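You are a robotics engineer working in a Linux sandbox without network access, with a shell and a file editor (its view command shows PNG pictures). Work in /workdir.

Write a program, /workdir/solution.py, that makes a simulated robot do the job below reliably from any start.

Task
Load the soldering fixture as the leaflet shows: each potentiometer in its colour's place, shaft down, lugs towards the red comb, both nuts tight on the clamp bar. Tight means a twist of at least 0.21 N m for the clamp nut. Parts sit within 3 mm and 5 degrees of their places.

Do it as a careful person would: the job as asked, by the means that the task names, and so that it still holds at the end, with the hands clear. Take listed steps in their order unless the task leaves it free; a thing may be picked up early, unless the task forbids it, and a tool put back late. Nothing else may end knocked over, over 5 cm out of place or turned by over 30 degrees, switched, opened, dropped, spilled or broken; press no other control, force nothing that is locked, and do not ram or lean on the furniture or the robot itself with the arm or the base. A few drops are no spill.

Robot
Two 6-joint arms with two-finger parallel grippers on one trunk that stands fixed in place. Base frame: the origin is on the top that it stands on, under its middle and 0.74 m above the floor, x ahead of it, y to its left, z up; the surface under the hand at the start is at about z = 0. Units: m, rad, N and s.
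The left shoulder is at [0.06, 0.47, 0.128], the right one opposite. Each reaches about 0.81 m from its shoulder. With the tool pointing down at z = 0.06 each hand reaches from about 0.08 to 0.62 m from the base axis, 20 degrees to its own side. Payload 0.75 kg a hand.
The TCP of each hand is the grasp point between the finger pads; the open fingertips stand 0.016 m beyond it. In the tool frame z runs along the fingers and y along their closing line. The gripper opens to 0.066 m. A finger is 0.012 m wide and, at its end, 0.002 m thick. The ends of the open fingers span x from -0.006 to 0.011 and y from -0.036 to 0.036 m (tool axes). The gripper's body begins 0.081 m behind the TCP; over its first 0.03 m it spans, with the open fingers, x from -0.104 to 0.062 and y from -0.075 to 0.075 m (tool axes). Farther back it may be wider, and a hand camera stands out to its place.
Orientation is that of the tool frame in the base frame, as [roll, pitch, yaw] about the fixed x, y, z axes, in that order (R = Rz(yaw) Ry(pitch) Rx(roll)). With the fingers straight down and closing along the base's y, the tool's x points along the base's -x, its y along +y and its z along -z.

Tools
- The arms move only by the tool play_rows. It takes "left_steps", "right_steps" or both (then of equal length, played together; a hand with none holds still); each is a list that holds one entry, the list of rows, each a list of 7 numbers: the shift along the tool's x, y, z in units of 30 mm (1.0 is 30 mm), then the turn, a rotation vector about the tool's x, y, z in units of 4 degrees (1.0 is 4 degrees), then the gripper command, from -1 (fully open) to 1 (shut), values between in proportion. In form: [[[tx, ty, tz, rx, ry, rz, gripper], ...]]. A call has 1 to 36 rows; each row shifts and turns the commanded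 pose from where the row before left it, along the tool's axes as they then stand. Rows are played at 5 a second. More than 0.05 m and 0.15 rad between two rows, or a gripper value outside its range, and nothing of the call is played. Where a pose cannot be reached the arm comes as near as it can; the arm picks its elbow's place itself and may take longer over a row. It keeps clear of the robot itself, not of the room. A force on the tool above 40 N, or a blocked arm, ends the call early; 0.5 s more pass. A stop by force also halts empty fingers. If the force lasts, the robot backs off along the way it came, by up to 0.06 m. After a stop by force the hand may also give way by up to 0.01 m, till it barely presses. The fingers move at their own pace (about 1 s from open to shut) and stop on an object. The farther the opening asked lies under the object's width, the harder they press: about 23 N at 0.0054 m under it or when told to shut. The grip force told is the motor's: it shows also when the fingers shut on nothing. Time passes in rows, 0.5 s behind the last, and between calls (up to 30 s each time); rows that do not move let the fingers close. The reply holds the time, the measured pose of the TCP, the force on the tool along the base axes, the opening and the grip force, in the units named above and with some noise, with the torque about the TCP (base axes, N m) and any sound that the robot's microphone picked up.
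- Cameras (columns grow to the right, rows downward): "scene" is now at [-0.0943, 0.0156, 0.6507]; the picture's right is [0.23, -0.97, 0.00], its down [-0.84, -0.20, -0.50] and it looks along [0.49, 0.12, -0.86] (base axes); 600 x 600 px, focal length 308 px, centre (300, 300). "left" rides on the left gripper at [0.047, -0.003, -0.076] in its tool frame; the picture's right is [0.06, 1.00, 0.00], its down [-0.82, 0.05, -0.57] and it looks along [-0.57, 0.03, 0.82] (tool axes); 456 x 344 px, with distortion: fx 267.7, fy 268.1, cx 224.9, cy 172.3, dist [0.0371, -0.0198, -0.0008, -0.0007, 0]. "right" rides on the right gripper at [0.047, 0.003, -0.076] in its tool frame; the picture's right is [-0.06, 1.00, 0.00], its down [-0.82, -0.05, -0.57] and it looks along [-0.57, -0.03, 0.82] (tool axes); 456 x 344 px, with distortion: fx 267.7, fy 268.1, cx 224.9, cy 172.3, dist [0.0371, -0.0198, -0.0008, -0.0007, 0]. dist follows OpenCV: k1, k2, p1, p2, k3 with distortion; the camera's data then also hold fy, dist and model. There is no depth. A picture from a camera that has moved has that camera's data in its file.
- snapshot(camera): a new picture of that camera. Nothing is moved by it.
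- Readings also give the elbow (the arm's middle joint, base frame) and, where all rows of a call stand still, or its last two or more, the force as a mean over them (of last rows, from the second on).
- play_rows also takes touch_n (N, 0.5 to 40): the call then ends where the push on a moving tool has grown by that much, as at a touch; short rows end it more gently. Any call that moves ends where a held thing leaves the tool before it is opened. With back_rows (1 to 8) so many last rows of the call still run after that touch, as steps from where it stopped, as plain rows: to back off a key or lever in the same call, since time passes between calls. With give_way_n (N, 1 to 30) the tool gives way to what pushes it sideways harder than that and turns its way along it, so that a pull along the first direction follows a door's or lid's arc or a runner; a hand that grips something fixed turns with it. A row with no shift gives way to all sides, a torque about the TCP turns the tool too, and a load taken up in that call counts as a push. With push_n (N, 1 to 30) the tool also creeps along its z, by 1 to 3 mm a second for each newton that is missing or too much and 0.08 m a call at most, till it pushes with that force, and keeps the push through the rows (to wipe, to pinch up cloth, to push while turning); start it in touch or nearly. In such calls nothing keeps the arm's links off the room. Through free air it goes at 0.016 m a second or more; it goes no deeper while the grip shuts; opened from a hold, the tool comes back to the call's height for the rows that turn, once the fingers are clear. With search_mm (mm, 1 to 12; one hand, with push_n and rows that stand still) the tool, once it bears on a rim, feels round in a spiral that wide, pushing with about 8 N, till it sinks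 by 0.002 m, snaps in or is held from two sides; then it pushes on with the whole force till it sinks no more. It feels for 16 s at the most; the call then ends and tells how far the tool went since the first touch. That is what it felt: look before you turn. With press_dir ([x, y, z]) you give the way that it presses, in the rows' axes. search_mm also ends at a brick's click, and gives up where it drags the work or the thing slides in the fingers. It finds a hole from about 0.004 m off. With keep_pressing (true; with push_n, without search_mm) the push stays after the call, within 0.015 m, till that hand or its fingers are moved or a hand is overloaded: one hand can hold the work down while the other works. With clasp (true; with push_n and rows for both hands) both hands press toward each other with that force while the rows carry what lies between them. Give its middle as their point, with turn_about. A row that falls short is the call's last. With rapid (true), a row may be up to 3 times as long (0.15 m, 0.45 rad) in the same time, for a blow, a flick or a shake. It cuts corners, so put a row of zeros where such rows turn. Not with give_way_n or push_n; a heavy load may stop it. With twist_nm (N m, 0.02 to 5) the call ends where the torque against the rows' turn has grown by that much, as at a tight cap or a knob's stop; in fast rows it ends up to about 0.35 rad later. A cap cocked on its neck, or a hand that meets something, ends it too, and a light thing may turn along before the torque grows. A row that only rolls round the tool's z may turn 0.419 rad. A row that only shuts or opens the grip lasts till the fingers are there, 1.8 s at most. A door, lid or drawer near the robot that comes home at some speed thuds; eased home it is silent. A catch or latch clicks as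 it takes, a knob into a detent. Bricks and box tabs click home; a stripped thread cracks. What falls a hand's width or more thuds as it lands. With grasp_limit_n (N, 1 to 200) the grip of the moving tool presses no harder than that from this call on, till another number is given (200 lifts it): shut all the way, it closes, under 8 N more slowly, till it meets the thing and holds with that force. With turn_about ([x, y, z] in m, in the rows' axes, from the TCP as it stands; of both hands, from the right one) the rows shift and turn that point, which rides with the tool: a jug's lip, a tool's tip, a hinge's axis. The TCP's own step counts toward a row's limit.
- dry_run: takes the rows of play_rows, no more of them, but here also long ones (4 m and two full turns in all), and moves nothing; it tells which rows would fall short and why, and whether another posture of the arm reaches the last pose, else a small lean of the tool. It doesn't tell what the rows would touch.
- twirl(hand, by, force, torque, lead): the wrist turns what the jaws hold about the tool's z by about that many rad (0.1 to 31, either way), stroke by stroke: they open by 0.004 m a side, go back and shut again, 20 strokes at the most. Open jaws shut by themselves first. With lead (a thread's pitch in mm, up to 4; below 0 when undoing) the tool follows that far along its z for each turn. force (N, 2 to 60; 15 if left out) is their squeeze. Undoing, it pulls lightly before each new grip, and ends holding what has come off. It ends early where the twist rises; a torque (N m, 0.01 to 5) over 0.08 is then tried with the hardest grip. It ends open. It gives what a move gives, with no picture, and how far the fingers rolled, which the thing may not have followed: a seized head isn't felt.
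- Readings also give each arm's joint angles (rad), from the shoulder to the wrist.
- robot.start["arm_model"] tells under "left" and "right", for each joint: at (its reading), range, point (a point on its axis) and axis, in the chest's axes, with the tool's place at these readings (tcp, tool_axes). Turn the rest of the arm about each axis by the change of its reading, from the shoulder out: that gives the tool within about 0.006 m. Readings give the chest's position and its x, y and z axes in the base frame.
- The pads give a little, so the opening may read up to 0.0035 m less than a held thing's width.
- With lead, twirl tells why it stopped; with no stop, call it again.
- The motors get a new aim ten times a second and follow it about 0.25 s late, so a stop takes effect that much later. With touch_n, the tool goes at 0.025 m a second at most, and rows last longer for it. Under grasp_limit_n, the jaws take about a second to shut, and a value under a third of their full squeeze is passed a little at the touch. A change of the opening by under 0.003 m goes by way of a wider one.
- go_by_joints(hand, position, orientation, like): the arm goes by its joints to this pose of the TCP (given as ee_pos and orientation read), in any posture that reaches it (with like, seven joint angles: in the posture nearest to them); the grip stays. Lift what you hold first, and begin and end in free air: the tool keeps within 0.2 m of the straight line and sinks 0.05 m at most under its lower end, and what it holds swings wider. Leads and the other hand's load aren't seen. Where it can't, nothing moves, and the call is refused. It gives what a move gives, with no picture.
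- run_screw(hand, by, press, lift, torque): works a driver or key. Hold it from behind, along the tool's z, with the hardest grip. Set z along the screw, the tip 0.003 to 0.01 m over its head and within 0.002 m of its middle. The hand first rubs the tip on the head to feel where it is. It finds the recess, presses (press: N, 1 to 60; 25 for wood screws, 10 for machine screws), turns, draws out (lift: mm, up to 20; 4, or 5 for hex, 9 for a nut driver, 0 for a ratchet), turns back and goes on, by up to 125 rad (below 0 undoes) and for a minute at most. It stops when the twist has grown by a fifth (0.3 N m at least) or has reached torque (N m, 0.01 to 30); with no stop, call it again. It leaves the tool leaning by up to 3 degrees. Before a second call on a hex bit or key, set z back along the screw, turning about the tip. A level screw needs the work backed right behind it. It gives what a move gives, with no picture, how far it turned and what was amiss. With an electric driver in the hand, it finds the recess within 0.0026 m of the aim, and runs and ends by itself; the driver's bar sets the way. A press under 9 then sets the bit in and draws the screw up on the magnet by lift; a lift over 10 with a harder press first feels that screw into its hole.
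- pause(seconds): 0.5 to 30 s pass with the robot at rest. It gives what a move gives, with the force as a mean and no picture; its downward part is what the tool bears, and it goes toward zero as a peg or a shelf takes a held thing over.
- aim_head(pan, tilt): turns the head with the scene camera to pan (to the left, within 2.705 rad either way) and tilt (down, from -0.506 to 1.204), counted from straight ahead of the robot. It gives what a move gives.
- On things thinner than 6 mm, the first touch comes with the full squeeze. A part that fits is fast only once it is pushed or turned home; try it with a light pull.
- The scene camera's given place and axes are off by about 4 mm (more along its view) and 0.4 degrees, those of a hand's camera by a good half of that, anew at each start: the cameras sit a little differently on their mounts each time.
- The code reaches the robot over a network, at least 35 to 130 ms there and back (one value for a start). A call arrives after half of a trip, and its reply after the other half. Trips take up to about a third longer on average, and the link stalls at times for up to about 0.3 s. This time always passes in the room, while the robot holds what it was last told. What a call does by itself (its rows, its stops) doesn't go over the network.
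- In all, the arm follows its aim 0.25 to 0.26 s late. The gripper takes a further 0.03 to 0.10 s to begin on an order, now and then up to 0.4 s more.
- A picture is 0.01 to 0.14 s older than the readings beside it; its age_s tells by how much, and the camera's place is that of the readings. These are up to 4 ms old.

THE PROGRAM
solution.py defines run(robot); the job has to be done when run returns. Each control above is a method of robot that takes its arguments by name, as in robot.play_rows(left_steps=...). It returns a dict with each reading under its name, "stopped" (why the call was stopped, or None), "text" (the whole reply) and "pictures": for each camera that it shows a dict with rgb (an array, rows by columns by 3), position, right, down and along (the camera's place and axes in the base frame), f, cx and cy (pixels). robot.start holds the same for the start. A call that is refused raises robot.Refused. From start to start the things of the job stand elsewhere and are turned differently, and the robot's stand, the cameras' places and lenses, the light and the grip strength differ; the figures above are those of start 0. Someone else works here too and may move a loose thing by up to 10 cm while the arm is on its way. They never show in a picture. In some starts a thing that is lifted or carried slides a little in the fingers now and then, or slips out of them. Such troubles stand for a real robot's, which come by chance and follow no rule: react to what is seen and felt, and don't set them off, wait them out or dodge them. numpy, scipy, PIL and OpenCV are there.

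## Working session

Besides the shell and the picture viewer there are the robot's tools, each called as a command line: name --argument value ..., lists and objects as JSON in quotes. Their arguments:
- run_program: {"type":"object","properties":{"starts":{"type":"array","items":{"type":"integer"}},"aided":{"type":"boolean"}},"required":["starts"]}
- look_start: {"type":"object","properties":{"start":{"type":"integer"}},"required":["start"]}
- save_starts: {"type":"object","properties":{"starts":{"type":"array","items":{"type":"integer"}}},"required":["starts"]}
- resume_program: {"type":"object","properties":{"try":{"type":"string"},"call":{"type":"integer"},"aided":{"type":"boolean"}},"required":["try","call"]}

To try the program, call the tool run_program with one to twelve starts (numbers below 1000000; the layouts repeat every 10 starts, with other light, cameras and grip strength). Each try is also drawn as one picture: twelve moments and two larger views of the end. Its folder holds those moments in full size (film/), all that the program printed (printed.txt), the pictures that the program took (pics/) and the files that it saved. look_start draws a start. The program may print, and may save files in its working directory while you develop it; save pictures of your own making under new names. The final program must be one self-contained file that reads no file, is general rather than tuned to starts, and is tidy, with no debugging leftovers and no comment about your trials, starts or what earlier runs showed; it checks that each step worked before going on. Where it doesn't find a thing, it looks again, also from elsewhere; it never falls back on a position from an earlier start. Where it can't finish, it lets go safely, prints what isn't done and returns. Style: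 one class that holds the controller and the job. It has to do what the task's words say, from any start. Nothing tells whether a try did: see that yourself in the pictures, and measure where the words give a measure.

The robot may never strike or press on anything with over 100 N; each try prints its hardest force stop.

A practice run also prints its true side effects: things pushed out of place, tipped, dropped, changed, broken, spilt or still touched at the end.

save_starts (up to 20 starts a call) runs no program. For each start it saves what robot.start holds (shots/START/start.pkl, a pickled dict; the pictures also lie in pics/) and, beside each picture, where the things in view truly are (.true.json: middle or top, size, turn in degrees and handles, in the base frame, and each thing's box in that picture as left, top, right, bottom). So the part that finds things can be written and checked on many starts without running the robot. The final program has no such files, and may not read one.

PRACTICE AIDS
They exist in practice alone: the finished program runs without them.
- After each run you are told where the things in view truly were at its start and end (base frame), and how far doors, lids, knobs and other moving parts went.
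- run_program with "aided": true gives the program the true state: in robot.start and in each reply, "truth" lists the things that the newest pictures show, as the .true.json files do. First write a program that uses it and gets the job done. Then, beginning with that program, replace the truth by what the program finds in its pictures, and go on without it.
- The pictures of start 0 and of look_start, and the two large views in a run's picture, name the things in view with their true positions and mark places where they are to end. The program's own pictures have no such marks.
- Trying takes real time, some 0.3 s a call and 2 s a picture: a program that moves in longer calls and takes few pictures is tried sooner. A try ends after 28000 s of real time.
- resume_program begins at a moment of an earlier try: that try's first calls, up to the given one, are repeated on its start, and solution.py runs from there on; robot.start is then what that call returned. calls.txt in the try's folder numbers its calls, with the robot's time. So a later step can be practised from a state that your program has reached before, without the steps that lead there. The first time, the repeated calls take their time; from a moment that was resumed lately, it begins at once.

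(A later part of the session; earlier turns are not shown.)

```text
truly, at the end (base frame, m): nest bar middle [0.297, 0.129, 0.025], turned -90.0 degrees; clamp bar middle [0.132, -0.176, 0.007], turned -3.0 degrees; lead comb middle [0.233, 0.13, 0.026], turned -90.0 degrees; green potentiometer middle [0.292, 0.145, 0.03], turned -89.0 degrees; green potentiometer middle [0.292, 0.207, 0.03], turned -90.0 degrees; blue potentiometer middle [0.063, 0.048, 0.016], turned 93.0 degrees; green potentiometer middle [0.292, 0.052, 0.03], turned -90.0 degrees; blue potentiometer middle [0.291, 0.114, 0.03], turned -90.0 degrees; blue potentiometer middle [0.291, 0.176, 0.03], turned -90.0 degrees; green potentiometer middle [0.291, 0.238, 0.03], turned -90.0 degrees; blue potentiometer middle [0.292, 0.083, 0.03], turned -90.0 degrees; clamp nut middle [0.419, 0.29, 0.008], turned 19.0 degrees; clamp nut middle [0.399, -0.055, 0.008], turned 60.0 degrees; dimmer board middle [0.308, -0.365, 0.029], turned 0.0 degrees; spacer middle [0.273, -0.468, 0.017], turned 90.0 degrees; potentiometer rack middle [0.288, 0.405, 0.012], turned -90.0 degrees
alse 2.3
trouble: no hand can bring the blue potentiometer for place 8 to its place
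[377 764s] CHECKPOINT recover 377
[379 776s]   fit 156 ['scene'] {'plate': 0.98, 'rack': 0.99, 'nest': 0.63, 'comb': 0.92, 'clamp': 1.0, 'nut 9': 1.0, 'nut 10': 1.0}
[379 776s]   fit 157 ['scene'] {'clamp': 1.0}
[379 776s] SURVEY {'plate': [296.0, 133.0, 0.0], 'leaflet': [473.0, 144.0, -1.0], 'rack': [287.0, 409.0, 0.0], 'clamp': [128.0, -172.0, 0.0], 'nut 9': [396.0, -52.0, 0.0], 'nut 10': [417.0, 293.0, 0.0], 'blue 12': [66.0, 50.0, 33.0]}
[379 776s] CHECKPOINT advance 9 379
[379 776s] plan blue 12 () False 2.5
[379 776s] plan blue 12 ['nut 9'] False 2.3
[379 776s] plan blue 12 ['nut 9', 'clamp'] False 2.3
[379 776s] plan blue 12 ['nut 9', 'clamp', 'nut 10'] False 2.9
trouble: no hand can bring the blue potentiometer for place 8 to its place
[379 776s] CHECKPOINT recover 379
[381 788s]   fit 158 ['scene'] {'plate': 0.97, 'rack': 0.99, 'nest': 0.65, 'comb': 0.85, 'clamp': 1.0, 'nut 9': 1.0, 'nut 10': 1.0}
[381 788s]   fit 159 ['scene'] {'clamp': 1.0}
[381 788s] SURVEY {'plate': [296.0, 133.0, 0.0], 'leaflet': [473.0, 144.0, -1.0], 'rack': [287.0, 409.0, 0.0], 'clamp': [128.0, -172.0, 0.0], 'nut 9': [396.0, -52.0, 0.0], 'nut 10': [417.0, 293.0, 0.0], 'blue 12': [66.0, 50.0, 33.0]}
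[381 788s] CHECKPOINT advance 9 381
[381 788s] plan blue 12 () False 2.5
[381 788s] plan blue 12 ['nut 9'] False 2.2
[381 788s] plan blue 12 ['nut 9', 'clamp'] False 2.1
[381 788s] plan blue 12 ['nut 9', 'clamp', 'nut 10'] False 2.2
trouble: no hand can bring the blue potentiometer for place 8 to its place
[381 788s] CHECKPOINT recover 381
[383 800s]   fit 160 ['scene'] {'plate': 0.98, 'rack': 0.99, 'nest': 0.65, 'comb': 0.85, 'clamp': 1.0, 'nut 9': 1.0, 'nut 10': 1.0}
[383 800s]   fit 161 ['scene'] {'clamp': 1.0}
[383 800s] SURVEY {'plate': [296.0, 133.0, 0.0], 'leaflet': [473.0, 144.0, -1.0], 'rack': [287.0, 409.0, 0.0], 'clamp': [128.0, -172.0, 0.0], 'nut 9': [396.0, -52.0, 0.0], 'nut 10': [417.0, 293.0, 0.0], 'blue 12': [66.0, 50.0, 33.0]}
[383 800s] CHECKPOINT advance 9 383
[383 800s] plan blue 12 () False 2.5
[383 800s] plan blue 12 ['nut 9'] False 2.5
[383 800s] plan blue 12 ['nut 9', 'clamp'] False 2.3
[383 800s] plan blue 12 ['nut 9', 'clamp', 'nut 10'] False 2.3
trouble: no hand can bring the blue potentiometer for place 8 to its place
Not done: the blue potentiometer for place 8, the clamp bar, the left nut, the right nut, tightening the right nut, tightening the left nut
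wall 22:42:46

start 24: the program ran to its end; ended at 1105 s after 676 calls; force stops 0; side effects: none; picture: runs/025_start24/film.png
truly, at the start (base frame, m): nest bar middle [0.339, -0.12, 0.013], turned 2.0 degrees; clamp bar middle [0.272, -0.066, 0.007], turned 2.0 degrees; lead comb middle [0.306, -0.244, 0.014], turned 12.0 degrees; green potentiometer middle [0.344, 0.346, 0.016], turned -176.0 degrees; green potentiometer middle [0.191, 0.301, 0.016], turned 46.0 degrees; blue potentiometer middle [0.255, 0.105, 0.016], turned 8.0 degrees; green potentiometer middle [0.439, 0.493, 0.016], turned 122.0 degrees; blue potentiometer middle [0.323, 0.327, 0.016], turned -72.0 degrees; blue potentiometer middle [0.445, 0.282, 0.016], turned -66.0 degrees; green potentiometer middle [0.432, 0.229, 0.016], turned -100.0 degrees; blue potentiometer middle [0.472, 0.125, 0.016], turned -5.0 degrees; clamp nut middle [0.423, 0.097, 0.008], turned 33.0 degrees; clamp nut middle [0.17, 0.2, 0.008], turned -111.0 degrees; thumb nut middle [0.388, -0.468, 0.008], turned 90.0 degrees; spacer middle [0.323, -0.468, 0.017], turned 90.0 degrees; thumb nut middle [0.453, -0.468, 0.008], turned 90.0 degrees
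truly, at the end (base frame, m): nest bar middle [0.349, 0.13, 0.025], turned -90.0 degrees; clamp bar middle [0.348, 0.131, 0.053], turned -90.0 degrees; lead comb middle [0.283, 0.13, 0.026], turned -90.0 degrees; green potentiometer middle [0.343, 0.052, 0.03], turned -89.0 degrees; green potentiometer middle [0.343, 0.145, 0.03], turned -90.0 degrees; blue potentiometer middle [0.343, 0.176, 0.03], turned -90.0 degrees; green potentiometer middle [0.343, 0.207, 0.03], turned -90.0 degrees; blue potentiometer middle [0.343, 0.021, 0.03], turned -90.0 degrees; blue potentiometer middle [0.343, 0.083, 0.03], turned -90.0 degrees; green potentiometer middle [0.343, 0.238, 0.03], turned -90.0 degrees; blue potentiometer middle [0.343, 0.114, 0.03], turned -90.0 degrees; clamp nut middle [0.348, 0.272, 0.068], turned 56.0 degrees; clamp nut middle [0.348, -0.012, 0.067], turned -10.0 degrees; potentiometer rack middle [0.285, 0.447, 0.012], turned -70.0 degrees; dimmer board middle [0.358, -0.365, 0.029], turned 0.0 degrees; spacer middle [0.323, -0.468, 0.017], turned 90.0 degrees
 1077s] CHECKPOINT advance 15 657
[657 1077s]   route left 0.018 2 [350.16 -10.67 107.87] [-1.04  0.87  0.6   0.03  1.7   0.54] 0.1
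[658 1081s]   glide l 16  dq [  5.07  19.67 -34.52  -0.3   17.08  10.28] miss mm [ 3.42 -0.18 -0.84] F [-4.8, 8.6, -2.0]
[659 1081s]   fit 169 ['left'] {'plate': 1.0, 'comb': 0.69, 'clamp': 0.96, 'blue 7': 0.0, 'nut 10': 0.92} dl -0.01 0.09 -0.15 0.00 0.00 -0.07
[660 1083s]   glide l 5  dq [  2.88  -5.78 -13.56  -0.85   6.29   1.23] miss mm [ 2.09 -0.67  7.36] F [5.5, -8.7, 0.7]
[661 1084s]   glide l 1  dq [-1.31 -2.04 -4.04  0.84 -3.01 -0.01] miss mm [ 0.28 -1.59  2.37] F [5.3, -8.2, 0.6]
[662 1085s]   glide l 1  dq [-0.28 -1.36  3.55  1.32 -6.32 -0.21] miss mm [ 0.41 -0.47 -0.29] F [0.7, -1.5, -2.4]
[662 1085s]  settled -0.35 0.38 0.15 -0.14 -0.56 0.07
[663 1088s]  settled -0.79 0.23 0.50 0.15 0.33 -0.00
[664 1089s]   grip left 0 0.0288 30.4
[667 1091s] STROKE True 0.21/28.8 0.22/27.1 0.58/27.7
[668 1092s]   grip left 0.0404 0.0407 0.2
[669 1094s]   route left 0.018 2 [348.8  226.14 113.99] [-0.71  0.14  1.78  0.03  1.24 -1.22] 0.0
[670 1097s]   glide l 11  dq [ -1.66  -7.87  18.61   2.56 -13.75  -5.43] miss mm [-2.23  1.69 -2.24] F [3.1, -3.5, -1.1]
[671 1097s]   fit 170 ['left'] {'plate': 1.0, 'rack': 1.0, 'nest': 0.88, 'comb': 0.71, 'clamp': 0.88, 'nut 9': 0.99} dl 0.38 0.39 -0.12 -0.06 0.13 0.06
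[671 1097s]   route left 0.018 2 [349.03 131.14 113.99] [-0.88  0.35  1.47  0.04  1.34 -1.39] 0.0
[672 1099s]   glide l 5  dq [ 0.95 -6.52 10.18 -1.56 -5.07  6.66] miss mm [-1.01  1.37 -0.03] F [-3.5, 3.9, -1.2]
[673 1099s]   fit 171 ['left'] {'plate': 1.0, 'nest': 0.89, 'comb': 0.87, 'clamp': 0.94} dl 0.45 -0.06 -0.07 -0.05 -0.12 0.03
[673 1099s]   route left 0.018 2 [349.27  36.15 113.98] [-0.99  0.64  1.    0.03  1.52 -1.5 ] 0.0
[674 1102s]   glide l 6  dq [ 2.25  0.93  1.89 -5.04 -0.58  4.2 ] miss mm [-0.02  0.36 -1.04] F [-3.8, 6.9, -2.2]
[675 1102s]   fit 172 ['left'] {'plate': 1.0, 'nest': 0.89, 'comb': 0.63, 'clamp': 0.93, 'nut 10': 0.79} dl 0.53 0.10 -0.02 0.04 0.02 0.04
[675 1102s] SITS clamp True -0.23 -0.21 -0.32 0.03 0.53 -0.04
[675 1102s] SITS nut 9 True -0.68 -0.47 0.48 0.00 0.29 0.01
[675 1102s] SITS nut 10 True -0.47 -0.48 -0.31 0.29 0.08 -0.01
[675 1102s]   route left 0.018 2 [330. 420. 280.] [-0.21 -0.25  1.66  0.04  1.75 -0.19] 0.0
[676 1105s]   glide l 13  dq [ -8.73  -7.13  17.8    4.53 -13.07 -11.82] miss mm [-1.48 -1.29 -3.29] F [4.3, -1.0, 3.0]
The fixture is loaded and both nuts are tight.
wall 22:48:19

start 25: the program ran to its end; ended at 996 s after 648 calls; force stops 0; side effects: none; picture: runs/025_start25/film.png
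truly, at the start (base frame, m): nest bar middle [0.321, -0.101, 0.013], turned -3.0 degrees; clamp bar middle [0.33, -0.146, 0.007], turned -180.0 degrees; lead comb middle [0.36, -0.234, 0.014], turned 24.0 degrees; green potentiometer middle [0.179, 0.236, 0.016], turned -158.0 degrees; green potentiometer middle [0.341, 0.517, 0.016], turned -62.0 degrees; blue potentiometer middle [0.448, 0.172, 0.016], turned 20.0 degrees; green potentiometer middle [0.35, 0.308, 0.016], turned 143.0 degrees; blue potentiometer middle [0.173, 0.3, 0.016], turned -22.0 degrees; blue potentiometer middle [0.476, 0.366, 0.016], turned 170.0 degrees; green potentiometer middle [0.387, 0.034, 0.016], turned -58.0 degrees; blue potentiometer middle [0.399, 0.113, 0.016], turned -57.0 degrees; clamp nut middle [0.168, 0.129, 0.008], turned -9.0 degrees; clamp nut middle [0.471, 0.062, 0.008], turned -13.0 degrees; potentiometer rack middle [0.338, 0.405, 0.012], turned -90.0 degrees; fixture leaflet middle [0.626, 0.146, 0.133], turned -91.0 degrees; dimmer board middle [0.358, -0.365, 0.029], turned 0.0 degrees
truly, at the end (base frame, m): nest bar middle [0.349, 0.129, 0.025], turned -90.0 degrees; clamp bar middle [0.348, 0.129, 0.053], turned 90.0 degrees; lead comb middle [0.283, 0.13, 0.026], turned -90.0 degrees; green potentiometer middle [0.342, 0.145, 0.03], turned -91.0 degrees; blue potentiometer middle [0.342, 0.113, 0.03], turned -90.0 degrees; blue potentiometer middle [0.342, 0.082, 0.03], turned -90.0 degrees; blue potentiometer middle [0.343, 0.02, 0.03], turned -90.0 degrees; green potentiometer middle [0.343, 0.051, 0.03], turned -91.0 degrees; blue potentiometer middle [0.343, 0.176, 0.03], turned -90.0 degrees; clamp nut middle [0.348, -0.012, 0.067], turned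 170.0 degrees; clamp nut middle [0.348, 0.272, 0.067], turned 56.0 degrees; potentiometer rack middle [0.338, 0.405, 0.012], turned -90.0 degrees; spacer middle [0.323, -0.468, 0.017], turned 90.0 degrees; dimmer board middle [0.358, -0.365, 0.029], turned 0.0 degrees; spacer middle [0.258, -0.468, 0.017], turned 90.0 degrees; thumb nut middle [0.388, -0.468, 0.008], turned 90.0 degrees
q [-0.69  4.34 -2.73 -0.28  5.79 10.16] miss mm [-0.75  0.42 -1.6 ] F [-4.9, 7.7, -2.1]
[629 971s]   fit 156 ['left'] {'plate': 0.77, 'nest': 0.15, 'comb': 0.63, 'clamp': 1.0, 'blue 5': 0.0, 'nut 10': 0.91} dl 0.25 0.91 -0.89 0.30 0.13 -0.02
[630 973s]   glide l 5  dq [-0.08  2.94 -5.55 -0.34  3.84  3.29] miss mm [ 0.04 -0.3   0.03] F [4.9, -8.1, 0.9]
[630 973s]  settled -0.29 0.05 -0.03 0.05 0.05 -0.00
[632 976s]   glide l 1  dq [-0.24 -1.08 12.36 -2.31 -7.02 -1.01] miss mm [-1.12  0.76 -3.11] F [0.4, 0.0, -1.0]
[633 977s]   glide l 1  dq [-1.56 -1.81  8.16  2.7  -3.26 -0.17] miss mm [-0.8   0.71 -1.44] F [2.3, -4.1, -0.7]
[634 978s]   glide l 1  dq [-2.   -2.54 -5.18  2.31  5.53  4.48] miss mm [-0.51 -0.45  2.96] F [-0.5, 1.7, -2.3]
[635 979s]   glide l 1  dq [ 2.14 -9.74 12.03 -0.6  -6.12 -2.22] miss mm [0.48 1.27 1.84] F [-4.7, 6.9, -1.3]
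[635 979s]  settled -1.39 -0.19 -1.83 0.34 0.01 -0.06
[636 980s]   grip left 0 0.0289 29.7
[639 983s] STROKE True 0.06/28.4 0.36/26.9 0.43/27.5
[640 984s]   grip left 0.0404 0.0405 0.1
[641 985s]   route left 0.018 2 [340.54 232.51 115.89] [-0.67  0.11  1.81 -0.08  1.21 -0.72] 0.0
[642 988s]   glide l 11  dq [  1.46   6.06 -11.48  -0.88   4.1    2.  ] miss mm [ 2.23 -1.38  0.97] F [3.5, -3.4, 0.4]
[643 988s]   fit 157 ['left'] {'plate': 0.91, 'rack': 1.0, 'nest': 0.89, 'clamp': 0.95, 'nut 9': 0.94} dl 0.28 -0.26 0.06 0.11 0.10 0.04
[643 988s]   route left 0.018 2 [340.36 137.51 115.88] [-0.83  0.31  1.52 -0.08  1.3  -0.88] 0.0
[644 990s]   glide l 5  dq [-3.87 -6.4   7.03 -0.16 -4.56 -3.  ] miss mm [-1.95 -0.38  0.76] F [-3.4, 2.5, -1.0]
[645 990s]   fit 158 ['left'] {'plate': 0.96, 'nest': 0.82, 'clamp': 0.94} dl 0.17 0.16 -0.23 0.01 0.02 -0.00
[645 990s]   route left 0.018 2 [340.17  42.51 115.88] [-0.95  0.59  1.07 -0.08  1.47 -1.  ] 0.0
[646 993s]   glide l 6  dq [  0.38 -10.41  19.27  -2.7  -10.53  -1.15] miss mm [-1.5   1.64 -0.41] F [-3.1, 5.6, -1.5]
[647 993s]   fit 159 ['left'] {'plate': 1.0, 'nest': 0.85, 'clamp': 0.94, 'nut 10': 0.87} dl 0.20 -0.15 0.16 -0.05 0.04 -0.01
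[647 993s] SITS clamp True -0.22 -0.22 -0.85 0.14 0.26 -0.13
[647 993s] SITS nut 9 True -0.62 -0.54 0.11 0.10 0.20 0.01
[647 993s] SITS nut 10 True -0.66 -0.59 -0.30 -0.06 0.10 -0.01
[647 993s]   route left 0.018 2 [330. 420. 280.] [-0.15 -0.25  1.66 -0.09  1.72 -0.2 ] 0.0
[648 996s]   glide l 13  dq [ 4.49  5.58 -9.22 -3.18  9.77  5.05] miss mm [0.42 0.56 1.18] F [3.6, -0.6, 2.2]
The fixture is loaded and both nuts are tight.
wall 22:48:30

start 26: the program ran to its end; ended at 965 s after 605 calls; force stops 0; side effects: none; picture: runs/025_start26/film.png
truly, at the start (base frame, m): nest bar middle [0.307, -0.072, 0.013], turned 7.0 degrees; clamp bar middle [0.323, -0.14, 0.007], turned 2.0 degrees; lead comb middle [0.287, -0.215, 0.014], turned -1.0 degrees; green potentiometer middle [0.451, 0.31, 0.016], turned 14.0 degrees; green potentiometer middle [0.097, 0.157, 0.016], turned 153.0 degrees; blue potentiometer middle [0.167, 0.332, 0.016], turned -28.0 degrees; green potentiometer middle [0.441, 0.018, 0.016], turned 0.0 degrees; blue potentiometer middle [0.505, 0.413, 0.016], turned -91.0 degrees; blue potentiometer middle [0.396, 0.321, 0.016], turned 41.0 degrees; green potentiometer middle [0.447, 0.198, 0.016], turned 35.0 degrees; blue potentiometer middle [0.242, 0.496, 0.016], turned 176.0 degrees; clamp nut middle [0.433, 0.094, 0.008], turned -96.0 degrees; clamp nut middle [0.198, 0.16, 0.008], turned 136.0 degrees; thumb nut middle [0.388, -0.468, 0.008], turned 90.0 degrees; spacer middle [0.323, -0.468, 0.017], turned 90.0 degrees; thumb nut middle [0.453, -0.468, 0.008], turned 90.0 degrees
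truly, at the end (base frame, m): nest bar middle [0.348, 0.13, 0.025], turned -90.0 degrees; clamp bar middle [0.348, 0.131, 0.053], turned -90.0 degrees; lead comb middle [0.283, 0.13, 0.026], turned -90.0 degrees; green potentiometer middle [0.343, 0.052, 0.03], turned -89.0 degrees; blue potentiometer middle [0.342, 0.083, 0.03], turned -90.0 degrees; blue potentiometer middle [0.343, 0.021, 0.03], turned -90.0 degrees; clamp nut middle [0.348, 0.272, 0.068], turned -169.0 degrees; clamp nut middle [0.348, -0.012, 0.067], turned -129.0 degrees; potentiometer rack middle [0.338, 0.405, 0.012], turned -90.0 degrees; dimmer board middle [0.358, -0.365, 0.029], turned 0.0 degrees; spacer middle [0.323, -0.468, 0.017], turned 90.0 degrees; spacer middle [0.258, -0.468, 0.017], turned 90.0 degrees; thumb nut middle [0.388, -0.468, 0.008], turned 90.0 degrees; thumb nut middle [0.453, -0.468, 0.008], turned 90.0 degrees; dimmer case middle [0.293, -0.66, 0.032], turned -90.0 degrees; dimmer panel middle [0.448, -0.66, 0.024], turned -90.0 degrees
ue 7': 0.0, 'nut 10': 0.87} dl -0.02 -0.83 -0.19 -0.30 0.13 -0.06
[588 941s]   glide l 5  dq [-0.47  5.45 -4.21  4.15  7.44  4.51] miss mm [ 0.03  1.06 -1.81] F [-1.6, 1.4, 0.6]
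[589 942s]   glide l 1  dq [-0.09  0.73 -3.74 -3.23 -7.84 -0.88] miss mm [ 0.57 -2.32  0.72] F [-0.1, -0.3, 0.0]
[590 943s]   glide l 1  dq [ 0.85 -0.37  0.43  1.52 -1.03  3.35] miss mm [0.74 0.28 0.08] F [-2.9, 6.4, -0.8]
[591 944s]   glide l 1  dq [ 1.04 -0.56 -3.01  2.95  3.43 -3.92] miss mm [0.98 0.64 1.21] F [0.6, -2.0, 1.5]
[592 945s]   glide l 1  dq [-0.23  6.08 -9.47 -1.66 10.83  0.82] miss mm [-0.68  0.24 -0.57] F [-4.1, 8.0, -1.3]
[592 945s]  settled 0.27 -0.66 0.49 0.67 0.53 0.30
[594 948s]   glide l 1  dq [ 2.51 -0.16 -4.71 -5.51  3.54  6.06] miss mm [ 0.39 -0.04  1.49] F [-3.4, 6.5, -0.3]
[594 948s]  settled 0.09 -0.48 -1.53 -0.83 -0.54 -0.66
[595 950s]   grip left 0 0.0277 33.3
[596 950s] STROKE True 0.43/27.0
[597 951s]   grip left 0.0404 0.0409 0.1
[598 953s]   route left 0.018 2 [347.14 229.32 119.53] [-0.71  0.1   1.81  0.01  1.22 -1.26] 0.0
[599 956s]   glide l 12  dq [ 4.34  5.26 -5.67 -4.84 -0.72  1.82] miss mm [ 1.84 -0.63 -0.36] F [3.2, -3.5, -1.1]
[600 956s]   fit 142 ['left'] {'plate': 0.98, 'rack': 0.99, 'nest': 0.89, 'comb': 0.52, 'clamp': 0.91, 'green 1': 0.8, 'nut 9': 0.92} dl 0.86 -0.21 -0.21 -0.11 0.05 -0.04
[600 956s]   route left 0.018 2 [346.56 134.33 119.52] [-0.87  0.32  1.5   0.01  1.32 -1.42] 0.0
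[601 958s]   glide l 5  dq [-4.7  -8.81  6.18  0.93 -2.5  -3.11] miss mm [-2.18 -0.34  2.09] F [-3.2, 3.9, -0.9]
[602 958s]   fit 143 ['left'] {'plate': 1.0, 'rack': 0.95, 'nest': 0.87, 'comb': 0.55, 'clamp': 0.93, 'blue 5': 0.7} dl 0.23 -0.08 -0.11 0.01 -0.03 0.05
[602 958s]   route left 0.018 2 [345.97  39.33 119.52] [-0.99  0.6   1.04  0.01  1.5  -1.54] 0.0
[603 961s]   glide l 6  dq [-0.48 -1.24  1.56  1.83 -0.19  3.58] miss mm [-0.07  0.31  0.18] F [-2.7, 6.4, -1.8]
[604 961s]   fit 144 ['left'] {'plate': 1.0, 'nest': 0.82, 'comb': 0.44, 'clamp': 0.93, 'nut 10': 0.75} dl 0.15 0.01 -0.02 0.06 -0.07 0.01
[604 961s] SITS clamp True -0.85 -0.23 0.73 0.40 0.29 -0.18
[604 961s] SITS nut 9 True -0.39 -0.10 0.61 -0.03 0.02 0.01
[604 961s] SITS nut 10 True -0.40 -0.50 -0.16 0.16 0.01 -0.00
[604 961s]   route left 0.018 2 [330. 420. 280.] [-0.2  -0.28  1.69  0.01  1.73 -0.22] 0.0
[605 965s]   glide l 13  dq [ -6.25   2.4    0.3   -0.6    9.39 -10.1 ] miss mm [-1.89 -1.46 -0.72] F [3.6, -1.5, 1.9]
The fixture is loaded and both nuts are tight.
wall 22:47:13

start 27: the program ran to its end; ended at 108 s after 45 calls; force stops 0; side effects: none; picture: runs/025_start27/film.png
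truly, at the start (base frame, m): nest bar middle [0.306, -0.049, 0.013], turned -6.0 degrees; clamp bar middle [0.36, -0.114, 0.007], turned -2.0 degrees; lead comb middle [0.367, -0.156, 0.014], turned 1.0 degrees; green potentiometer middle [0.437, 0.322, 0.016], turned 146.0 degrees; green potentiometer middle [0.193, 0.469, 0.016], turned -24.0 degrees; blue potentiometer middle [0.492, 0.278, 0.016], turned 9.0 degrees; green potentiometer middle [0.227, 0.565, 0.016], turned 143.0 degrees; blue potentiometer middle [0.462, 0.448, 0.016], turned 77.0 degrees; blue potentiometer middle [0.47, 0.191, 0.016], turned -147.0 degrees; green potentiometer middle [0.166, 0.33, 0.016], turned 102.0 degrees; blue potentiometer middle [0.507, 0.511, 0.016], turned 135.0 degrees; clamp nut middle [0.15, 0.171, 0.008], turned 57.0 degrees; clamp nut middle [0.365, -0.223, 0.008], turned 153.0 degrees; thumb nut middle [0.388, -0.418, 0.008], turned 90.0 degrees; spacer middle [0.323, -0.418, 0.017], turned 90.0 degrees; thumb nut middle [0.453, -0.418, 0.008], turned 90.0 degrees
truly, at the end (base frame, m): nest bar middle [0.391, -0.04, 0.013], turned -8.0 degrees; clamp bar middle [0.36, -0.114, 0.007], turned -2.0 degrees; lead comb middle [0.367, -0.156, 0.014], turned 1.0 degrees; green potentiometer middle [0.437, 0.322, 0.016], turned 146.0 degrees; green potentiometer middle [0.193, 0.469, 0.016], turned -24.0 degrees; blue potentiometer middle [0.492, 0.278, 0.016], turned 9.0 degrees; green potentiometer middle [0.227, 0.565, 0.016], turned 143.0 degrees; blue potentiometer middle [0.462, 0.448, 0.016], turned 77.0 degrees; blue potentiometer middle [0.47, 0.191, 0.016], turned -147.0 degrees; green potentiometer middle [0.166, 0.33, 0.016], turned 102.0 degrees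; blue potentiometer middle [0.507, 0.511, 0.016], turned 135.0 degrees; clamp nut middle [0.15, 0.171, 0.008], turned 57.0 degrees; clamp nut middle [0.365, -0.223, 0.008], turned 153.0 degrees; spacer middle [0.323, -0.418, 0.017], turned 90.0 degrees; potentiometer rack middle [0.338, 0.455, 0.012], turned -90.0 degrees; spacer middle [0.258, -0.418, 0.017], turned 90.0 degrees
s place
[43 101s] CHECKPOINT recover 43
[45 108s]   fit 53 ['scene'] {'plate': 1.0, 'rack': 1.0, 'nest': 0.82, 'comb': 0.95, 'clamp': 0.97, 'nut 9': 1.0, 'nut 10': 1.0}
[45 108s]   fit 54 ['scene'] {'nest': 0.82}
[45 108s]   fit 55 ['scene'] {'comb': 0.95}
[45 108s]   fit 56 ['scene'] {'clamp': 0.96}
[45 108s] SURVEY {'plate': [346.0, 178.0, 0.0], 'leaflet': [532.0, 181.0, -5.0], 'rack': [336.0, 453.0, 0.0], 'nest': [389.0, -43.0, 0.0], 'comb': [364.0, -159.0, 0.0], 'clamp': [356.0, -116.0, 0.0], 'green 1': [432.0, 310.0, 0.0], 'green 2': [221.0, 554.0, 0.0], 'green 3': [192.0, 469.0, 0.0], 'green 4': [158.0, 324.0, 0.0], 'blue 5': [501.0, 501.0, 0.0], 'blue 6': [454.0, 444.0, 0.0], 'blue 7': [488.0, 277.0, 0.0], 'blue 8': [473.0, 179.0, 0.0], 'nut 9': [362.0, -226.0, 0.0], 'nut 10': [148.0, 169.0, -0.0]}
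[45 108s] CHECKPOINT advance 0 45
[45 108s] plan nest () False 0.1
[45 108s] plan nest ['clamp'] False 0.1
[45 108s] plan nest ['clamp', 'comb'] False 0.1
[45 108s] plan nest ['clamp', 'comb', 'blue 8'] False 0.1
[45 108s] plan nest ['clamp', 'comb', 'blue 8', 'green 1'] False 0.1
[45 108s] plan nest ['clamp', 'comb', 'blue 8', 'green 1', 'blue 7'] False 0.1
[45 108s] plan nest ['clamp', 'comb', 'blue 8', 'green 1', 'blue 7', 'nut 9'] False 0.1
[45 108s] plan nest ['clamp', 'comb', 'blue 8', 'green 1', 'blue 7', 'nut 9', 'nut 10'] False 0.1
[45 108s] plan nest ['clamp', 'comb', 'blue 8', 'green 1', 'blue 7', 'nut 9', 'nut 10', 'green 4'] False 0.1
[45 108s] plan nest ['clamp', 'comb', 'blue 8', 'green 1', 'blue 7', 'nut 9', 'nut 10', 'green 4', 'blue 6'] False 0.1
[45 108s] plan nest ['clamp', 'comb', 'blue 8', 'green 1', 'blue 7', 'nut 9', 'nut 10', 'green 4', 'blue 6', 'green 3'] False 0.1
[45 108s] plan nest ['clamp', 'comb', 'blue 8', 'green 1', 'blue 7', 'nut 9', 'nut 10', 'green 4', 'blue 6', 'green 3', 'blue 5'] False 0.1
[45 108s] plan nest ['clamp', 'comb', 'blue 8', 'green 1', 'blue 7', 'nut 9', 'nut 10', 'green 4', 'blue 6', 'green 3', 'blue 5', 'green 2'] False 0.1
trouble: no hand can bring the nest bar to its place
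Not done: the nest bar, the comb, the green potentiometer for place 1, the green potentiometer for place 2, the green potentiometer for place 4, the green potentiometer for place 7, the blue potentiometer for place 3, the blue potentiometer for place 5, the blue potentiometer for place 6, the blue potentiometer for place 8, the clamp bar, the left nut, the right nut, tightening the right nut, tightening the left nut
wall 22:25:38

start 28: the program ran to its end; ended at 1059 s after 656 calls; force stops 0; side effects: none; picture: runs/025_start28/film.png
truly, at the start (base frame, m): nest bar middle [0.263, -0.116, 0.013], turned -1.0 degrees; clamp bar middle [0.293, -0.173, 0.007], turned 4.0 degrees; lead comb middle [0.341, -0.227, 0.014], turned -178.0 degrees; green potentiometer middle [0.1, 0.209, 0.016], turned -79.0 degrees; green potentiometer middle [0.316, 0.497, 0.016], turned 124.0 degrees; blue potentiometer middle [0.416, 0.293, 0.016], turned 110.0 degrees; green potentiometer middle [0.428, 0.186, 0.016], turned -167.0 degrees; blue potentiometer middle [0.175, 0.152, 0.016], turned -172.0 degrees; blue potentiometer middle [0.435, 0.429, 0.016], turned 26.0 degrees; green potentiometer middle [0.367, 0.313, 0.016], turned -60.0 degrees; blue potentiometer middle [0.414, 0.038, 0.016], turned -50.0 degrees; clamp nut middle [0.156, 0.296, 0.008], turned 12.0 degrees; clamp nut middle [0.159, 0.001, 0.008], turned 83.0 degrees; thumb nut middle [0.403, -0.468, 0.008], turned 90.0 degrees; thumb nut middle [0.338, -0.468, 0.008], turned 90.0 degrees; spacer middle [0.273, -0.468, 0.017], turned 90.0 degrees
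truly, at the end (base frame, m): nest bar middle [0.299, 0.129, 0.025], turned -90.0 degrees; clamp bar middle [0.299, 0.129, 0.053], turned -90.0 degrees; lead comb middle [0.233, 0.13, 0.026], turned 90.0 degrees; green potentiometer middle [0.293, 0.238, 0.03], turned -90.0 degrees; green potentiometer middle [0.293, 0.052, 0.03], turned -90.0 degrees; blue potentiometer middle [0.293, 0.083, 0.03], turned -90.0 degrees; green potentiometer middle [0.293, 0.145, 0.03], turned -90.0 degrees; blue potentiometer middle [0.293, 0.114, 0.03], turned -90.0 degrees; blue potentiometer middle [0.293, 0.02, 0.03], turned -90.0 degrees; blue potentiometer middle [0.292, 0.176, 0.03], turned -90.0 degrees; clamp nut middle [0.298, -0.012, 0.067], turned 32.0 degrees; clamp nut middle [0.298, 0.272, 0.068], turned -19.0 degrees; potentiometer rack middle [0.288, 0.405, 0.012], turned -90.0 degrees; dimmer board middle [0.308, -0.365, 0.029], turned 0.0 degrees; spacer middle [0.273, -0.468, 0.017], turned 90.0 degrees; thumb nut middle [0.338, -0.468, 0.008], turned 90.0 degrees
11.82  4.6  -4.69 -2.58] miss mm [-1.99  0.68  0.6 ] F [0.8, -1.6, 1.5]
[637 1033s]   glide l 1  dq [-0.52  0.57  2.39 -2.84 -1.84  4.45] miss mm [-0.86 -0.17 -1.02] F [1.1, -2.6, 1.1]
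[638 1034s]   glide l 1  dq [ 0.56  0.31  1.13 -1.17 -2.42  2.81] miss mm [ 0.15 -0.15 -0.5 ] F [-0.6, 0.7, 0.3]
[638 1034s]  settled -0.11 0.11 1.58 -0.21 -0.40 -0.20
[640 1038s]   glide l 1  dq [ 0.21  0.89 -0.26 -3.79 -3.16  3.07] miss mm [-0.28 -0.87 -0.39] F [0.1, -0.8, 1.4]
[641 1038s]   glide l 1  dq [ 0.07 -5.32  7.67  3.29 -1.94  1.7 ] miss mm [0.09 1.36 0.58] F [-3.5, 6.6, -1.2]
[642 1040s]   glide l 1  dq [ 0.16 -3.48  3.89  2.14  1.58 -2.57] miss mm [-0.03  1.18  0.72] F [-2.5, 3.6, -0.2]
[643 1041s]   glide l 1  dq [-0.29 -3.23  3.85  2.46  0.75 -2.6 ] miss mm [-0.11  0.96  0.59] F [-2.0, 4.3, -0.2]
[643 1041s]  settled -0.98 0.21 -0.59 -0.39 0.21 -0.14
[644 1042s]   grip left 0 0.0289 24.1
[647 1044s] STROKE True -0.06/28.5 0.23/27.0 0.38/27.7
[648 1045s]   grip left 0.0404 0.0407 0.1
[649 1047s]   route left 0.018 3 [297.1  225.57 118.61] [-0.8   0.01  1.93  0.    1.2  -1.3 ] 0.3
[650 1050s]   glide l 12  dq [ 6.67  2.83 -6.47 -2.89  3.61 11.24] miss mm [2.12 0.35 0.84] F [2.9, -2.9, 0.2]
[651 1050s]   fit 146 ['left'] {'plate': 0.99, 'rack': 0.99, 'nest': 0.92, 'comb': 0.72, 'clamp': 0.96, 'nut 10': 0.96} dl 0.12 0.09 -0.31 -0.11 0.02 -0.02
[651 1050s]   route left 0.018 2 [297.15 130.58 118.61] [-0.95  0.24  1.63  0.    1.28 -1.46] 0.0
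[652 1053s]   glide l 5  dq [ 3.57  0.81  5.44 -0.57 -6.14  3.6 ] miss mm [ 0.92  1.08 -1.9 ] F [-1.9, 3.0, -0.4]
[653 1053s]   fit 147 ['left'] {'plate': 1.0, 'nest': 0.94, 'comb': 0.82, 'clamp': 0.96} dl 0.47 -0.31 0.08 -0.11 -0.15 -0.03
[653 1053s]   route left 0.018 2 [297.21  35.59 118.61] [-1.06  0.51  1.2  -0.    1.43 -1.57] 0.0
[654 1055s]   glide l 6  dq [-7.23 -0.34 -0.13  1.98  2.78 -8.61] miss mm [-3.05 -1.09  0.21] F [-2.3, 3.0, -0.3]
[655 1055s]   fit 148 ['left'] {'plate': 1.0, 'nest': 0.91, 'comb': 0.51, 'clamp': 1.0, 'nut 9': 0.81} dl 0.22 0.08 0.45 -0.05 0.04 0.02
[655 1055s] SITS clamp True 0.33 0.29 -0.24 0.10 0.11 -0.00
[655 1055s] SITS nut 10 True -0.53 -0.39 0.75 -0.04 0.18 0.01
[655 1055s] SITS nut 9 True -0.52 -0.18 -0.64 -0.02 -0.17 -0.02
[655 1055s]   route left 0.018 2 [330. 420. 280.] [-0.18 -0.26  1.67 -0.    1.73 -0.16] 0.0
[656 1059s]   glide l 13  dq [-5.07  7.92 -0.38 -3.5  -3.13 -4.31] miss mm [ 1.47 -2.42 -2.1 ] F [3.3, -1.3, 1.4]
The fixture is loaded and both nuts are tight.
wall 22:48:03

start 29: the program ran to its end; ended at 1033 s after 649 calls; force stops 0; side effects: none; picture: runs/025_start29/film.png
truly, at the start (base frame, m): nest bar middle [0.259, -0.085, 0.013], turned -12.0 degrees; clamp bar middle [0.244, -0.18, 0.007], turned -8.0 degrees; lead comb middle [0.285, -0.262, 0.014], turned -2.0 degrees; green potentiometer middle [0.254, 0.522, 0.016], turned 112.0 degrees; green potentiometer middle [0.556, 0.381, 0.016], turned -153.0 degrees; blue potentiometer middle [0.417, 0.258, 0.016], turned -105.0 degrees; green potentiometer middle [0.4, 0.188, 0.016], turned 15.0 degrees; blue potentiometer middle [0.31, 0.472, 0.016], turned -8.0 degrees; blue potentiometer middle [0.164, 0.118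, 0.016], turned 121.0 degrees; green potentiometer middle [0.409, 0.496, 0.016], turned 20.0 degrees; blue potentiometer middle [0.461, 0.257, 0.016], turned -18.0 degrees; clamp nut middle [0.455, 0.322, 0.008], turned -88.0 degrees; clamp nut middle [0.472, 0.104, 0.008], turned -176.0 degrees; thumb nut middle [0.388, -0.468, 0.008], turned 90.0 degrees; spacer middle [0.323, -0.468, 0.017], turned 90.0 degrees; thumb nut middle [0.453, -0.468, 0.008], turned 90.0 degrees
truly, at the end (base frame, m): nest bar middle [0.348, 0.13, 0.025], turned -90.0 degrees; clamp bar middle [0.349, 0.13, 0.053], turned -90.0 degrees; lead comb middle [0.283, 0.13, 0.026], turned 90.0 degrees; green potentiometer middle [0.342, 0.052, 0.03], turned -90.0 degrees; blue potentiometer middle [0.342, 0.114, 0.03], turned -90.0 degrees; blue potentiometer middle [0.343, 0.083, 0.03], turned -90.0 degrees; blue potentiometer middle [0.342, 0.021, 0.03], turned -90.0 degrees; clamp nut middle [0.348, -0.012, 0.067], turned 14.0 degrees; clamp nut middle [0.348, 0.272, 0.068], turned 51.0 degrees; potentiometer rack middle [0.338, 0.405, 0.012], turned -90.0 degrees; spacer middle [0.323, -0.468, 0.017], turned 90.0 degrees; dimmer board middle [0.358, -0.365, 0.029], turned 0.0 degrees; spacer middle [0.258, -0.468, 0.017], turned 90.0 degrees; thumb nut middle [0.388, -0.468, 0.008], turned 90.0 degrees; thumb nut middle [0.453, -0.468, 0.008], turned 90.0 degrees; dimmer case middle [0.293, -0.66, 0.032], turned -90.0 degrees
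78, 'comb': 0.88, 'clamp': 0.98, 'nut 10': 0.91, 'blue 11': 0.0} dl 0.03 -0.30 -0.47 -0.35 -0.03 -0.15
[633 1012s]   glide l 5  dq [-1.42 -1.96 -4.28  2.2   4.72  4.81] miss mm [-0.29 -0.21  2.38] F [4.6, -7.0, 0.1]
[634 1012s]   glide l 1  dq [ 1.59 -3.4   4.11 -2.22 -3.04  0.55] miss mm [0.34 0.31 0.67] F [4.0, -5.7, 0.7]
[634 1012s]  settled 0.31 0.30 -0.67 -0.19 -0.14 0.02
[636 1016s]   glide l 1  dq [ 0.08 -5.72  6.81 -0.88 -1.46 -1.89] miss mm [-0.56  0.68  1.16] F [4.2, -7.7, 0.5]
[637 1016s]   glide l 1  dq [  0.1   -1.21   6.52  -2.18 -10.1    4.24] miss mm [ 0.04 -0.79 -1.26] F [5.1, -7.3, 0.3]
[638 1017s]   glide l 1  dq [-0.22 -2.77  1.71 -1.36 -1.24 -0.17] miss mm [-0.33 -0.21  1.04] F [3.7, -5.7, -0.7]
[638 1017s]  settled 0.15 0.23 -0.95 -0.36 1.05 0.67
[639 1018s]   grip left 0 0.0267 32.5
[640 1019s] STROKE True 0.59/27.6
[641 1020s]   grip left 0.0404 0.0406 0.0
[642 1022s]   route left 0.018 2 [349.24 236.89 119.42] [-0.69  0.09  1.82 -0.04  1.21 -1.23] 0.0
[643 1024s]   glide l 11  dq [  1.36  -1.     9.6   -1.13 -10.22   1.34] miss mm [-0.45  0.77 -2.33] F [3.8, -1.8, -0.4]
[644 1024s]   fit 163 ['left'] {'plate': 0.99, 'rack': 1.0, 'nest': 0.86, 'comb': 0.62, 'clamp': 0.9, 'green 2': 0.82, 'green 3': 0.6, 'blue 8': 0.45, 'nut 9': 0.94} dl 0.59 -0.49 -0.47 0.02 0.12 0.01
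[644 1024s]   route left 0.018 2 [349.73 141.9  119.41] [-0.86  0.31  1.52 -0.03  1.3  -1.4 ] 0.0
[645 1027s]   glide l 5  dq [-0.   -4.04  5.65  1.18 -2.88  3.4 ] miss mm [-0.45  0.87  0.13] F [-2.0, 3.5, -1.0]
[646 1027s]   fit 164 ['left'] {'plate': 1.0, 'nest': 0.92, 'comb': 0.65, 'clamp': 0.9, 'blue 6': 0.7} dl 0.15 0.16 -0.19 0.03 -0.16 0.02
[646 1027s]   route left 0.018 2 [350.23  46.9  119.41] [-0.98  0.59  1.06 -0.04  1.48 -1.52] 0.0
[647 1029s]   glide l 6  dq [ -1.29   7.09 -11.82   2.61   8.57   0.1 ] miss mm [ 0.35 -0.79 -0.13] F [-3.9, 4.8, -1.5]
[648 1029s]   fit 165 ['left'] {'plate': 1.0, 'nest': 0.88, 'comb': 0.53, 'clamp': 0.94, 'green 1': 0.5, 'nut 10': 0.75, 'blue 11': 0.6} dl 0.16 -0.07 0.30 0.18 -0.08 0.03
[648 1029s] SITS clamp True -0.65 0.13 0.48 0.08 0.30 0.05
[648 1029s] SITS nut 9 True -0.57 -0.28 0.73 0.01 0.17 0.00
[648 1029s] SITS nut 10 True -0.47 0.00 -0.16 0.10 0.06 0.00
[648 1029s]   route left 0.018 2 [330. 420. 280.] [-0.2  -0.28  1.69 -0.03  1.72 -0.23] 0.0
[649 1033s]   glide l 13  dq [-3.14  2.04  4.86  1.29 -4.93 -8.97] miss mm [ 0.42 -0.7  -2.  ] F [2.9, -0.5, 1.3]
The fixture is loaded and both nuts are tight.
wall 22:48:51

start 30: the program ran to its end; ended at 1055 s after 653 calls; force stops 0; side effects: none; picture: runs/025_start30/film.png
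truly, at the start (base frame, m): nest bar middle [0.205, -0.105, 0.013], turned -4.0 degrees; clamp bar middle [0.225, -0.197, 0.007], turned 13.0 degrees; lead comb middle [0.294, -0.278, 0.014], turned -177.0 degrees; green potentiometer middle [0.141, 0.342, 0.016], turned 21.0 degrees; green potentiometer middle [0.395, 0.313, 0.016], turned 61.0 degrees; blue potentiometer middle [0.352, 0.523, 0.016], turned 94.0 degrees; green potentiometer middle [0.389, 0.175, 0.016], turned 38.0 degrees; blue potentiometer middle [0.44, 0.332, 0.016], turned -13.0 degrees; blue potentiometer middle [0.343, 0.28, 0.016], turned 44.0 degrees; green potentiometer middle [0.247, 0.542, 0.016], turned 86.0 degrees; blue potentiometer middle [0.157, 0.233, 0.016], turned -151.0 degrees; clamp nut middle [0.138, 0.082, 0.008], turned 68.0 degrees; clamp nut middle [0.377, 0.122, 0.008], turned 94.0 degrees; thumb nut middle [0.403, -0.468, 0.008], turned 90.0 degrees; thumb nut middle [0.338, -0.468, 0.008], turned 90.0 degrees; spacer middle [0.273, -0.468, 0.017], turned 90.0 degrees
truly, at the end (base frame, m): nest bar middle [0.298, 0.13, 0.025], turned -90.0 degrees; clamp bar middle [0.299, 0.129, 0.053], turned 90.0 degrees; lead comb middle [0.233, 0.13, 0.026], turned -90.0 degrees; green potentiometer middle [0.292, 0.207, 0.03], turned -90.0 degrees; blue potentiometer middle [0.292, 0.022, 0.03], turned -91.0 degrees; blue potentiometer middle [0.292, 0.083, 0.03], turned -90.0 degrees; blue potentiometer middle [0.292, 0.114, 0.03], turned -89.0 degrees; green potentiometer middle [0.292, 0.052, 0.03], turned -89.0 degrees; clamp nut middle [0.298, -0.012, 0.067], turned -127.0 degrees; clamp nut middle [0.298, 0.272, 0.067], turned 83.0 degrees; potentiometer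 rack middle [0.288, 0.405, 0.012], turned -90.0 degrees; dimmer board middle [0.308, -0.365, 0.029], turned 0.0 degrees; spacer middle [0.273, -0.468, 0.017], turned 90.0 degrees; thumb nut middle [0.338, -0.468, 0.008], turned 90.0 degrees; thumb nut middle [0.403, -0.468, 0.008], turned 90.0 degrees; spacer middle [0.208, -0.468, 0.017], turned 90.0 degrees
1.0]
[637 1031s]   fit 149 ['left'] {'plate': 1.0, 'nest': 0.65, 'comb': 0.9, 'clamp': 0.98, 'blue 6': 0.19, 'nut 10': 0.89} dl -0.46 0.10 -0.35 -0.04 0.02 -0.02
[638 1033s]   glide l 5  dq [-0.42  6.14 -5.44 -0.11  5.96 -2.03] miss mm [-0.33  0.09 -1.71] F [0.3, -1.5, 1.8]
[639 1034s]   glide l 1  dq [ 0.5   0.8  -5.78 -2.48  7.64  8.03] miss mm [-0.31  0.11  1.29] F [-2.6, 5.8, -0.7]
[640 1035s]   glide l 1  dq [ 0.09 -0.45 -2.33  1.42  1.13 -6.02] miss mm [ 0.45 -0.13  0.94] F [-1.7, 4.4, -0.6]
[640 1035s]  settled -0.17 0.46 -1.05 0.16 0.47 -0.23
[642 1038s]   glide l 1  dq [-0.01  0.76 -6.19 -2.31  6.76 -2.59] miss mm [-0.41 -0.22  1.44] F [-3.2, 6.2, -0.8]
[642 1038s]  settled 0.34 0.26 -1.41 -0.88 -0.30 -0.34
[643 1040s]   grip left 0 0.0269 33.3
[644 1040s] STROKE True 0.53/27.3
[645 1041s]   grip left 0.0404 0.0403 0.0
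[646 1043s]   route left 0.018 2 [301.18 232.12 114.82] [-0.79  0.03  1.93  0.03  1.22 -1.31] 0.0
[647 1046s]   glide l 11  dq [-5.19 -2.83  6.23  2.15 -7.69 -4.73] miss mm [-1.24 -0.76 -0.75] F [2.4, -3.1, 0.7]
[648 1046s]   fit 150 ['left'] {'plate': 0.99, 'rack': 1.0, 'nest': 0.88, 'comb': 0.8, 'clamp': 0.95, 'green 1': 0.53, 'green 2': 0.78, 'blue 8': 0.38, 'nut 12': 1.0} dl 0.15 -0.32 -0.60 -0.25 0.13 -0.09
[648 1046s]   route left 0.018 2 [301.57 137.14 114.81] [-0.95  0.25  1.63  0.04  1.3  -1.47] 0.0
[649 1048s]   glide l 5  dq [ 1.84 -1.43  6.17  0.92  1.63  6.17] miss mm [-0.49  2.24 -1.17] F [-1.8, 3.1, -0.9]
[650 1048s]   fit 151 ['left'] {'plate': 1.0, 'nest': 0.91, 'comb': 0.56, 'clamp': 0.95, 'green 4': 0.62, 'blue 5': 0.45, 'blue 7': 0.71, 'blue 8': 0.7} dl 0.50 -0.66 -0.29 -0.11 0.03 -0.04
[650 1048s]   route left 0.018 2 [301.96  42.15 114.81] [-1.06  0.52  1.21  0.04  1.46 -1.58] 0.0
[651 1051s]   glide l 6  dq [ 3.93  0.92  5.89 -5.01 -4.6   6.49] miss mm [ 0.56  0.95 -2.21] F [-2.7, 3.4, -1.2]
[652 1051s]   fit 152 ['left'] {'plate': 1.0, 'nest': 0.89, 'comb': 0.47, 'clamp': 0.92, 'green 3': 0.47, 'blue 6': 0.59, 'nut 10': 0.81} dl 0.51 -0.85 0.04 0.01 0.06 0.01
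[652 1051s] SITS clamp True -0.11 -0.78 0.15 0.13 -0.25 -0.01
[652 1051s] SITS nut 12 True -0.46 0.39 0.47 -0.34 0.16 0.00
[652 1051s] SITS nut 10 True -0.41 0.15 0.11 -0.11 -0.01 0.01
[652 1051s]   route left 0.018 2 [330. 420. 280.] [-0.2  -0.24  1.66  0.03  1.76 -0.2 ] 0.0
[653 1055s]   glide l 13  dq [-11.87  -6.76   5.67   0.31  -0.25 -15.86] miss mm [-2.44 -2.89  0.23] F [2.6, -1.6, 1.7]
The fixture is loaded and both nuts are tight.
wall 22:47:30
```

```bash
cd /workdir; cat tmp/snap?.log; ls tmp/snap; for s in 21 22 23 24 25 26 27 28 29 30; do echo "== $s"; grep -E "trouble|BLOCKER|!!" runs/025_start$s/printed.txt | cut -c1-190 | uniq -c | head -24; done
```

```text
DIVERGED 024_start11 96 snapshot play_rows
DIVERGED 024_start12 67 snapshot play_rows
DIVERGED 024_start13 48 play_rows pause
DIVERGED 024_start14 132 snapshot play_rows
DIVERGED 024_start15 127 play_rows snapshot
DIVERGED 024_start17 145 snapshot play_rows
DIVERGED 024_start19 153 play_rows snapshot
DIVERGED 024_start20 53 play_rows pause
022_start1
022_start10
022_start2
022_start3
022_start4
022_start5
022_start6
022_start7
022_start8
022_start9
024_start11
024_start12
024_start13
024_start14
024_start15
024_start17
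024_start19
024_start20
== 21
      1 [71 120s] BLOCKER comb green 4
      2 trouble: the left arm stopped: out of reach
      1 trouble: a potentiometer was not where it had been seen
      5 trouble: the left arm stopped: out of reach
      1 trouble: a potentiometer was not where it had been seen
      1 trouble: the left arm stopped: out of reach
      1 trouble: a potentiometer was not where it had been seen
== 22
      2 trouble: the nest part has been moved
      1 [88 180s] BLOCKER comb green 4
      1 trouble: a potentiometer was not where it had been seen
      1 trouble: no hand can bring the green potentiometer for place 7 to its place
      3 trouble: a potentiometer was not where it had been seen
      1 trouble: the left arm stopped: out of reach
      3 trouble: a potentiometer was not where it had been seen
      2 trouble: the left arm stopped: out of reach
== 23
      1 trouble: the green potentiometer for place 4 does not go down to its seat
      1 trouble: a potentiometer was not where it had been seen
      1 trouble: no hand can bring the blue potentiometer for place 6 to its place
     10 trouble: no hand can bring the blue potentiometer for place 8 to its place
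== 24
      1 [71 126s] BLOCKER comb blue 8
      1 trouble: a potentiometer was not where it had been seen
      1 [221 383s] BLOCKER green 11 blue 7
      1 trouble: the fingers did not shut on the nut part
== 25
      1 [190 322s] BLOCKER green 3 blue 11
      1 trouble: a potentiometer was not where it had been seen
== 26
== 27
      1 trouble: the nest part has been moved
      9 trouble: no hand can bring the nest bar to its place
== 28
== 29
      1 trouble: the nest part has been moved
      4 trouble: the left arm has no clear way
      1 trouble: a potentiometer was not where it had been seen
== 30
      1 trouble: the nut part has been moved
```

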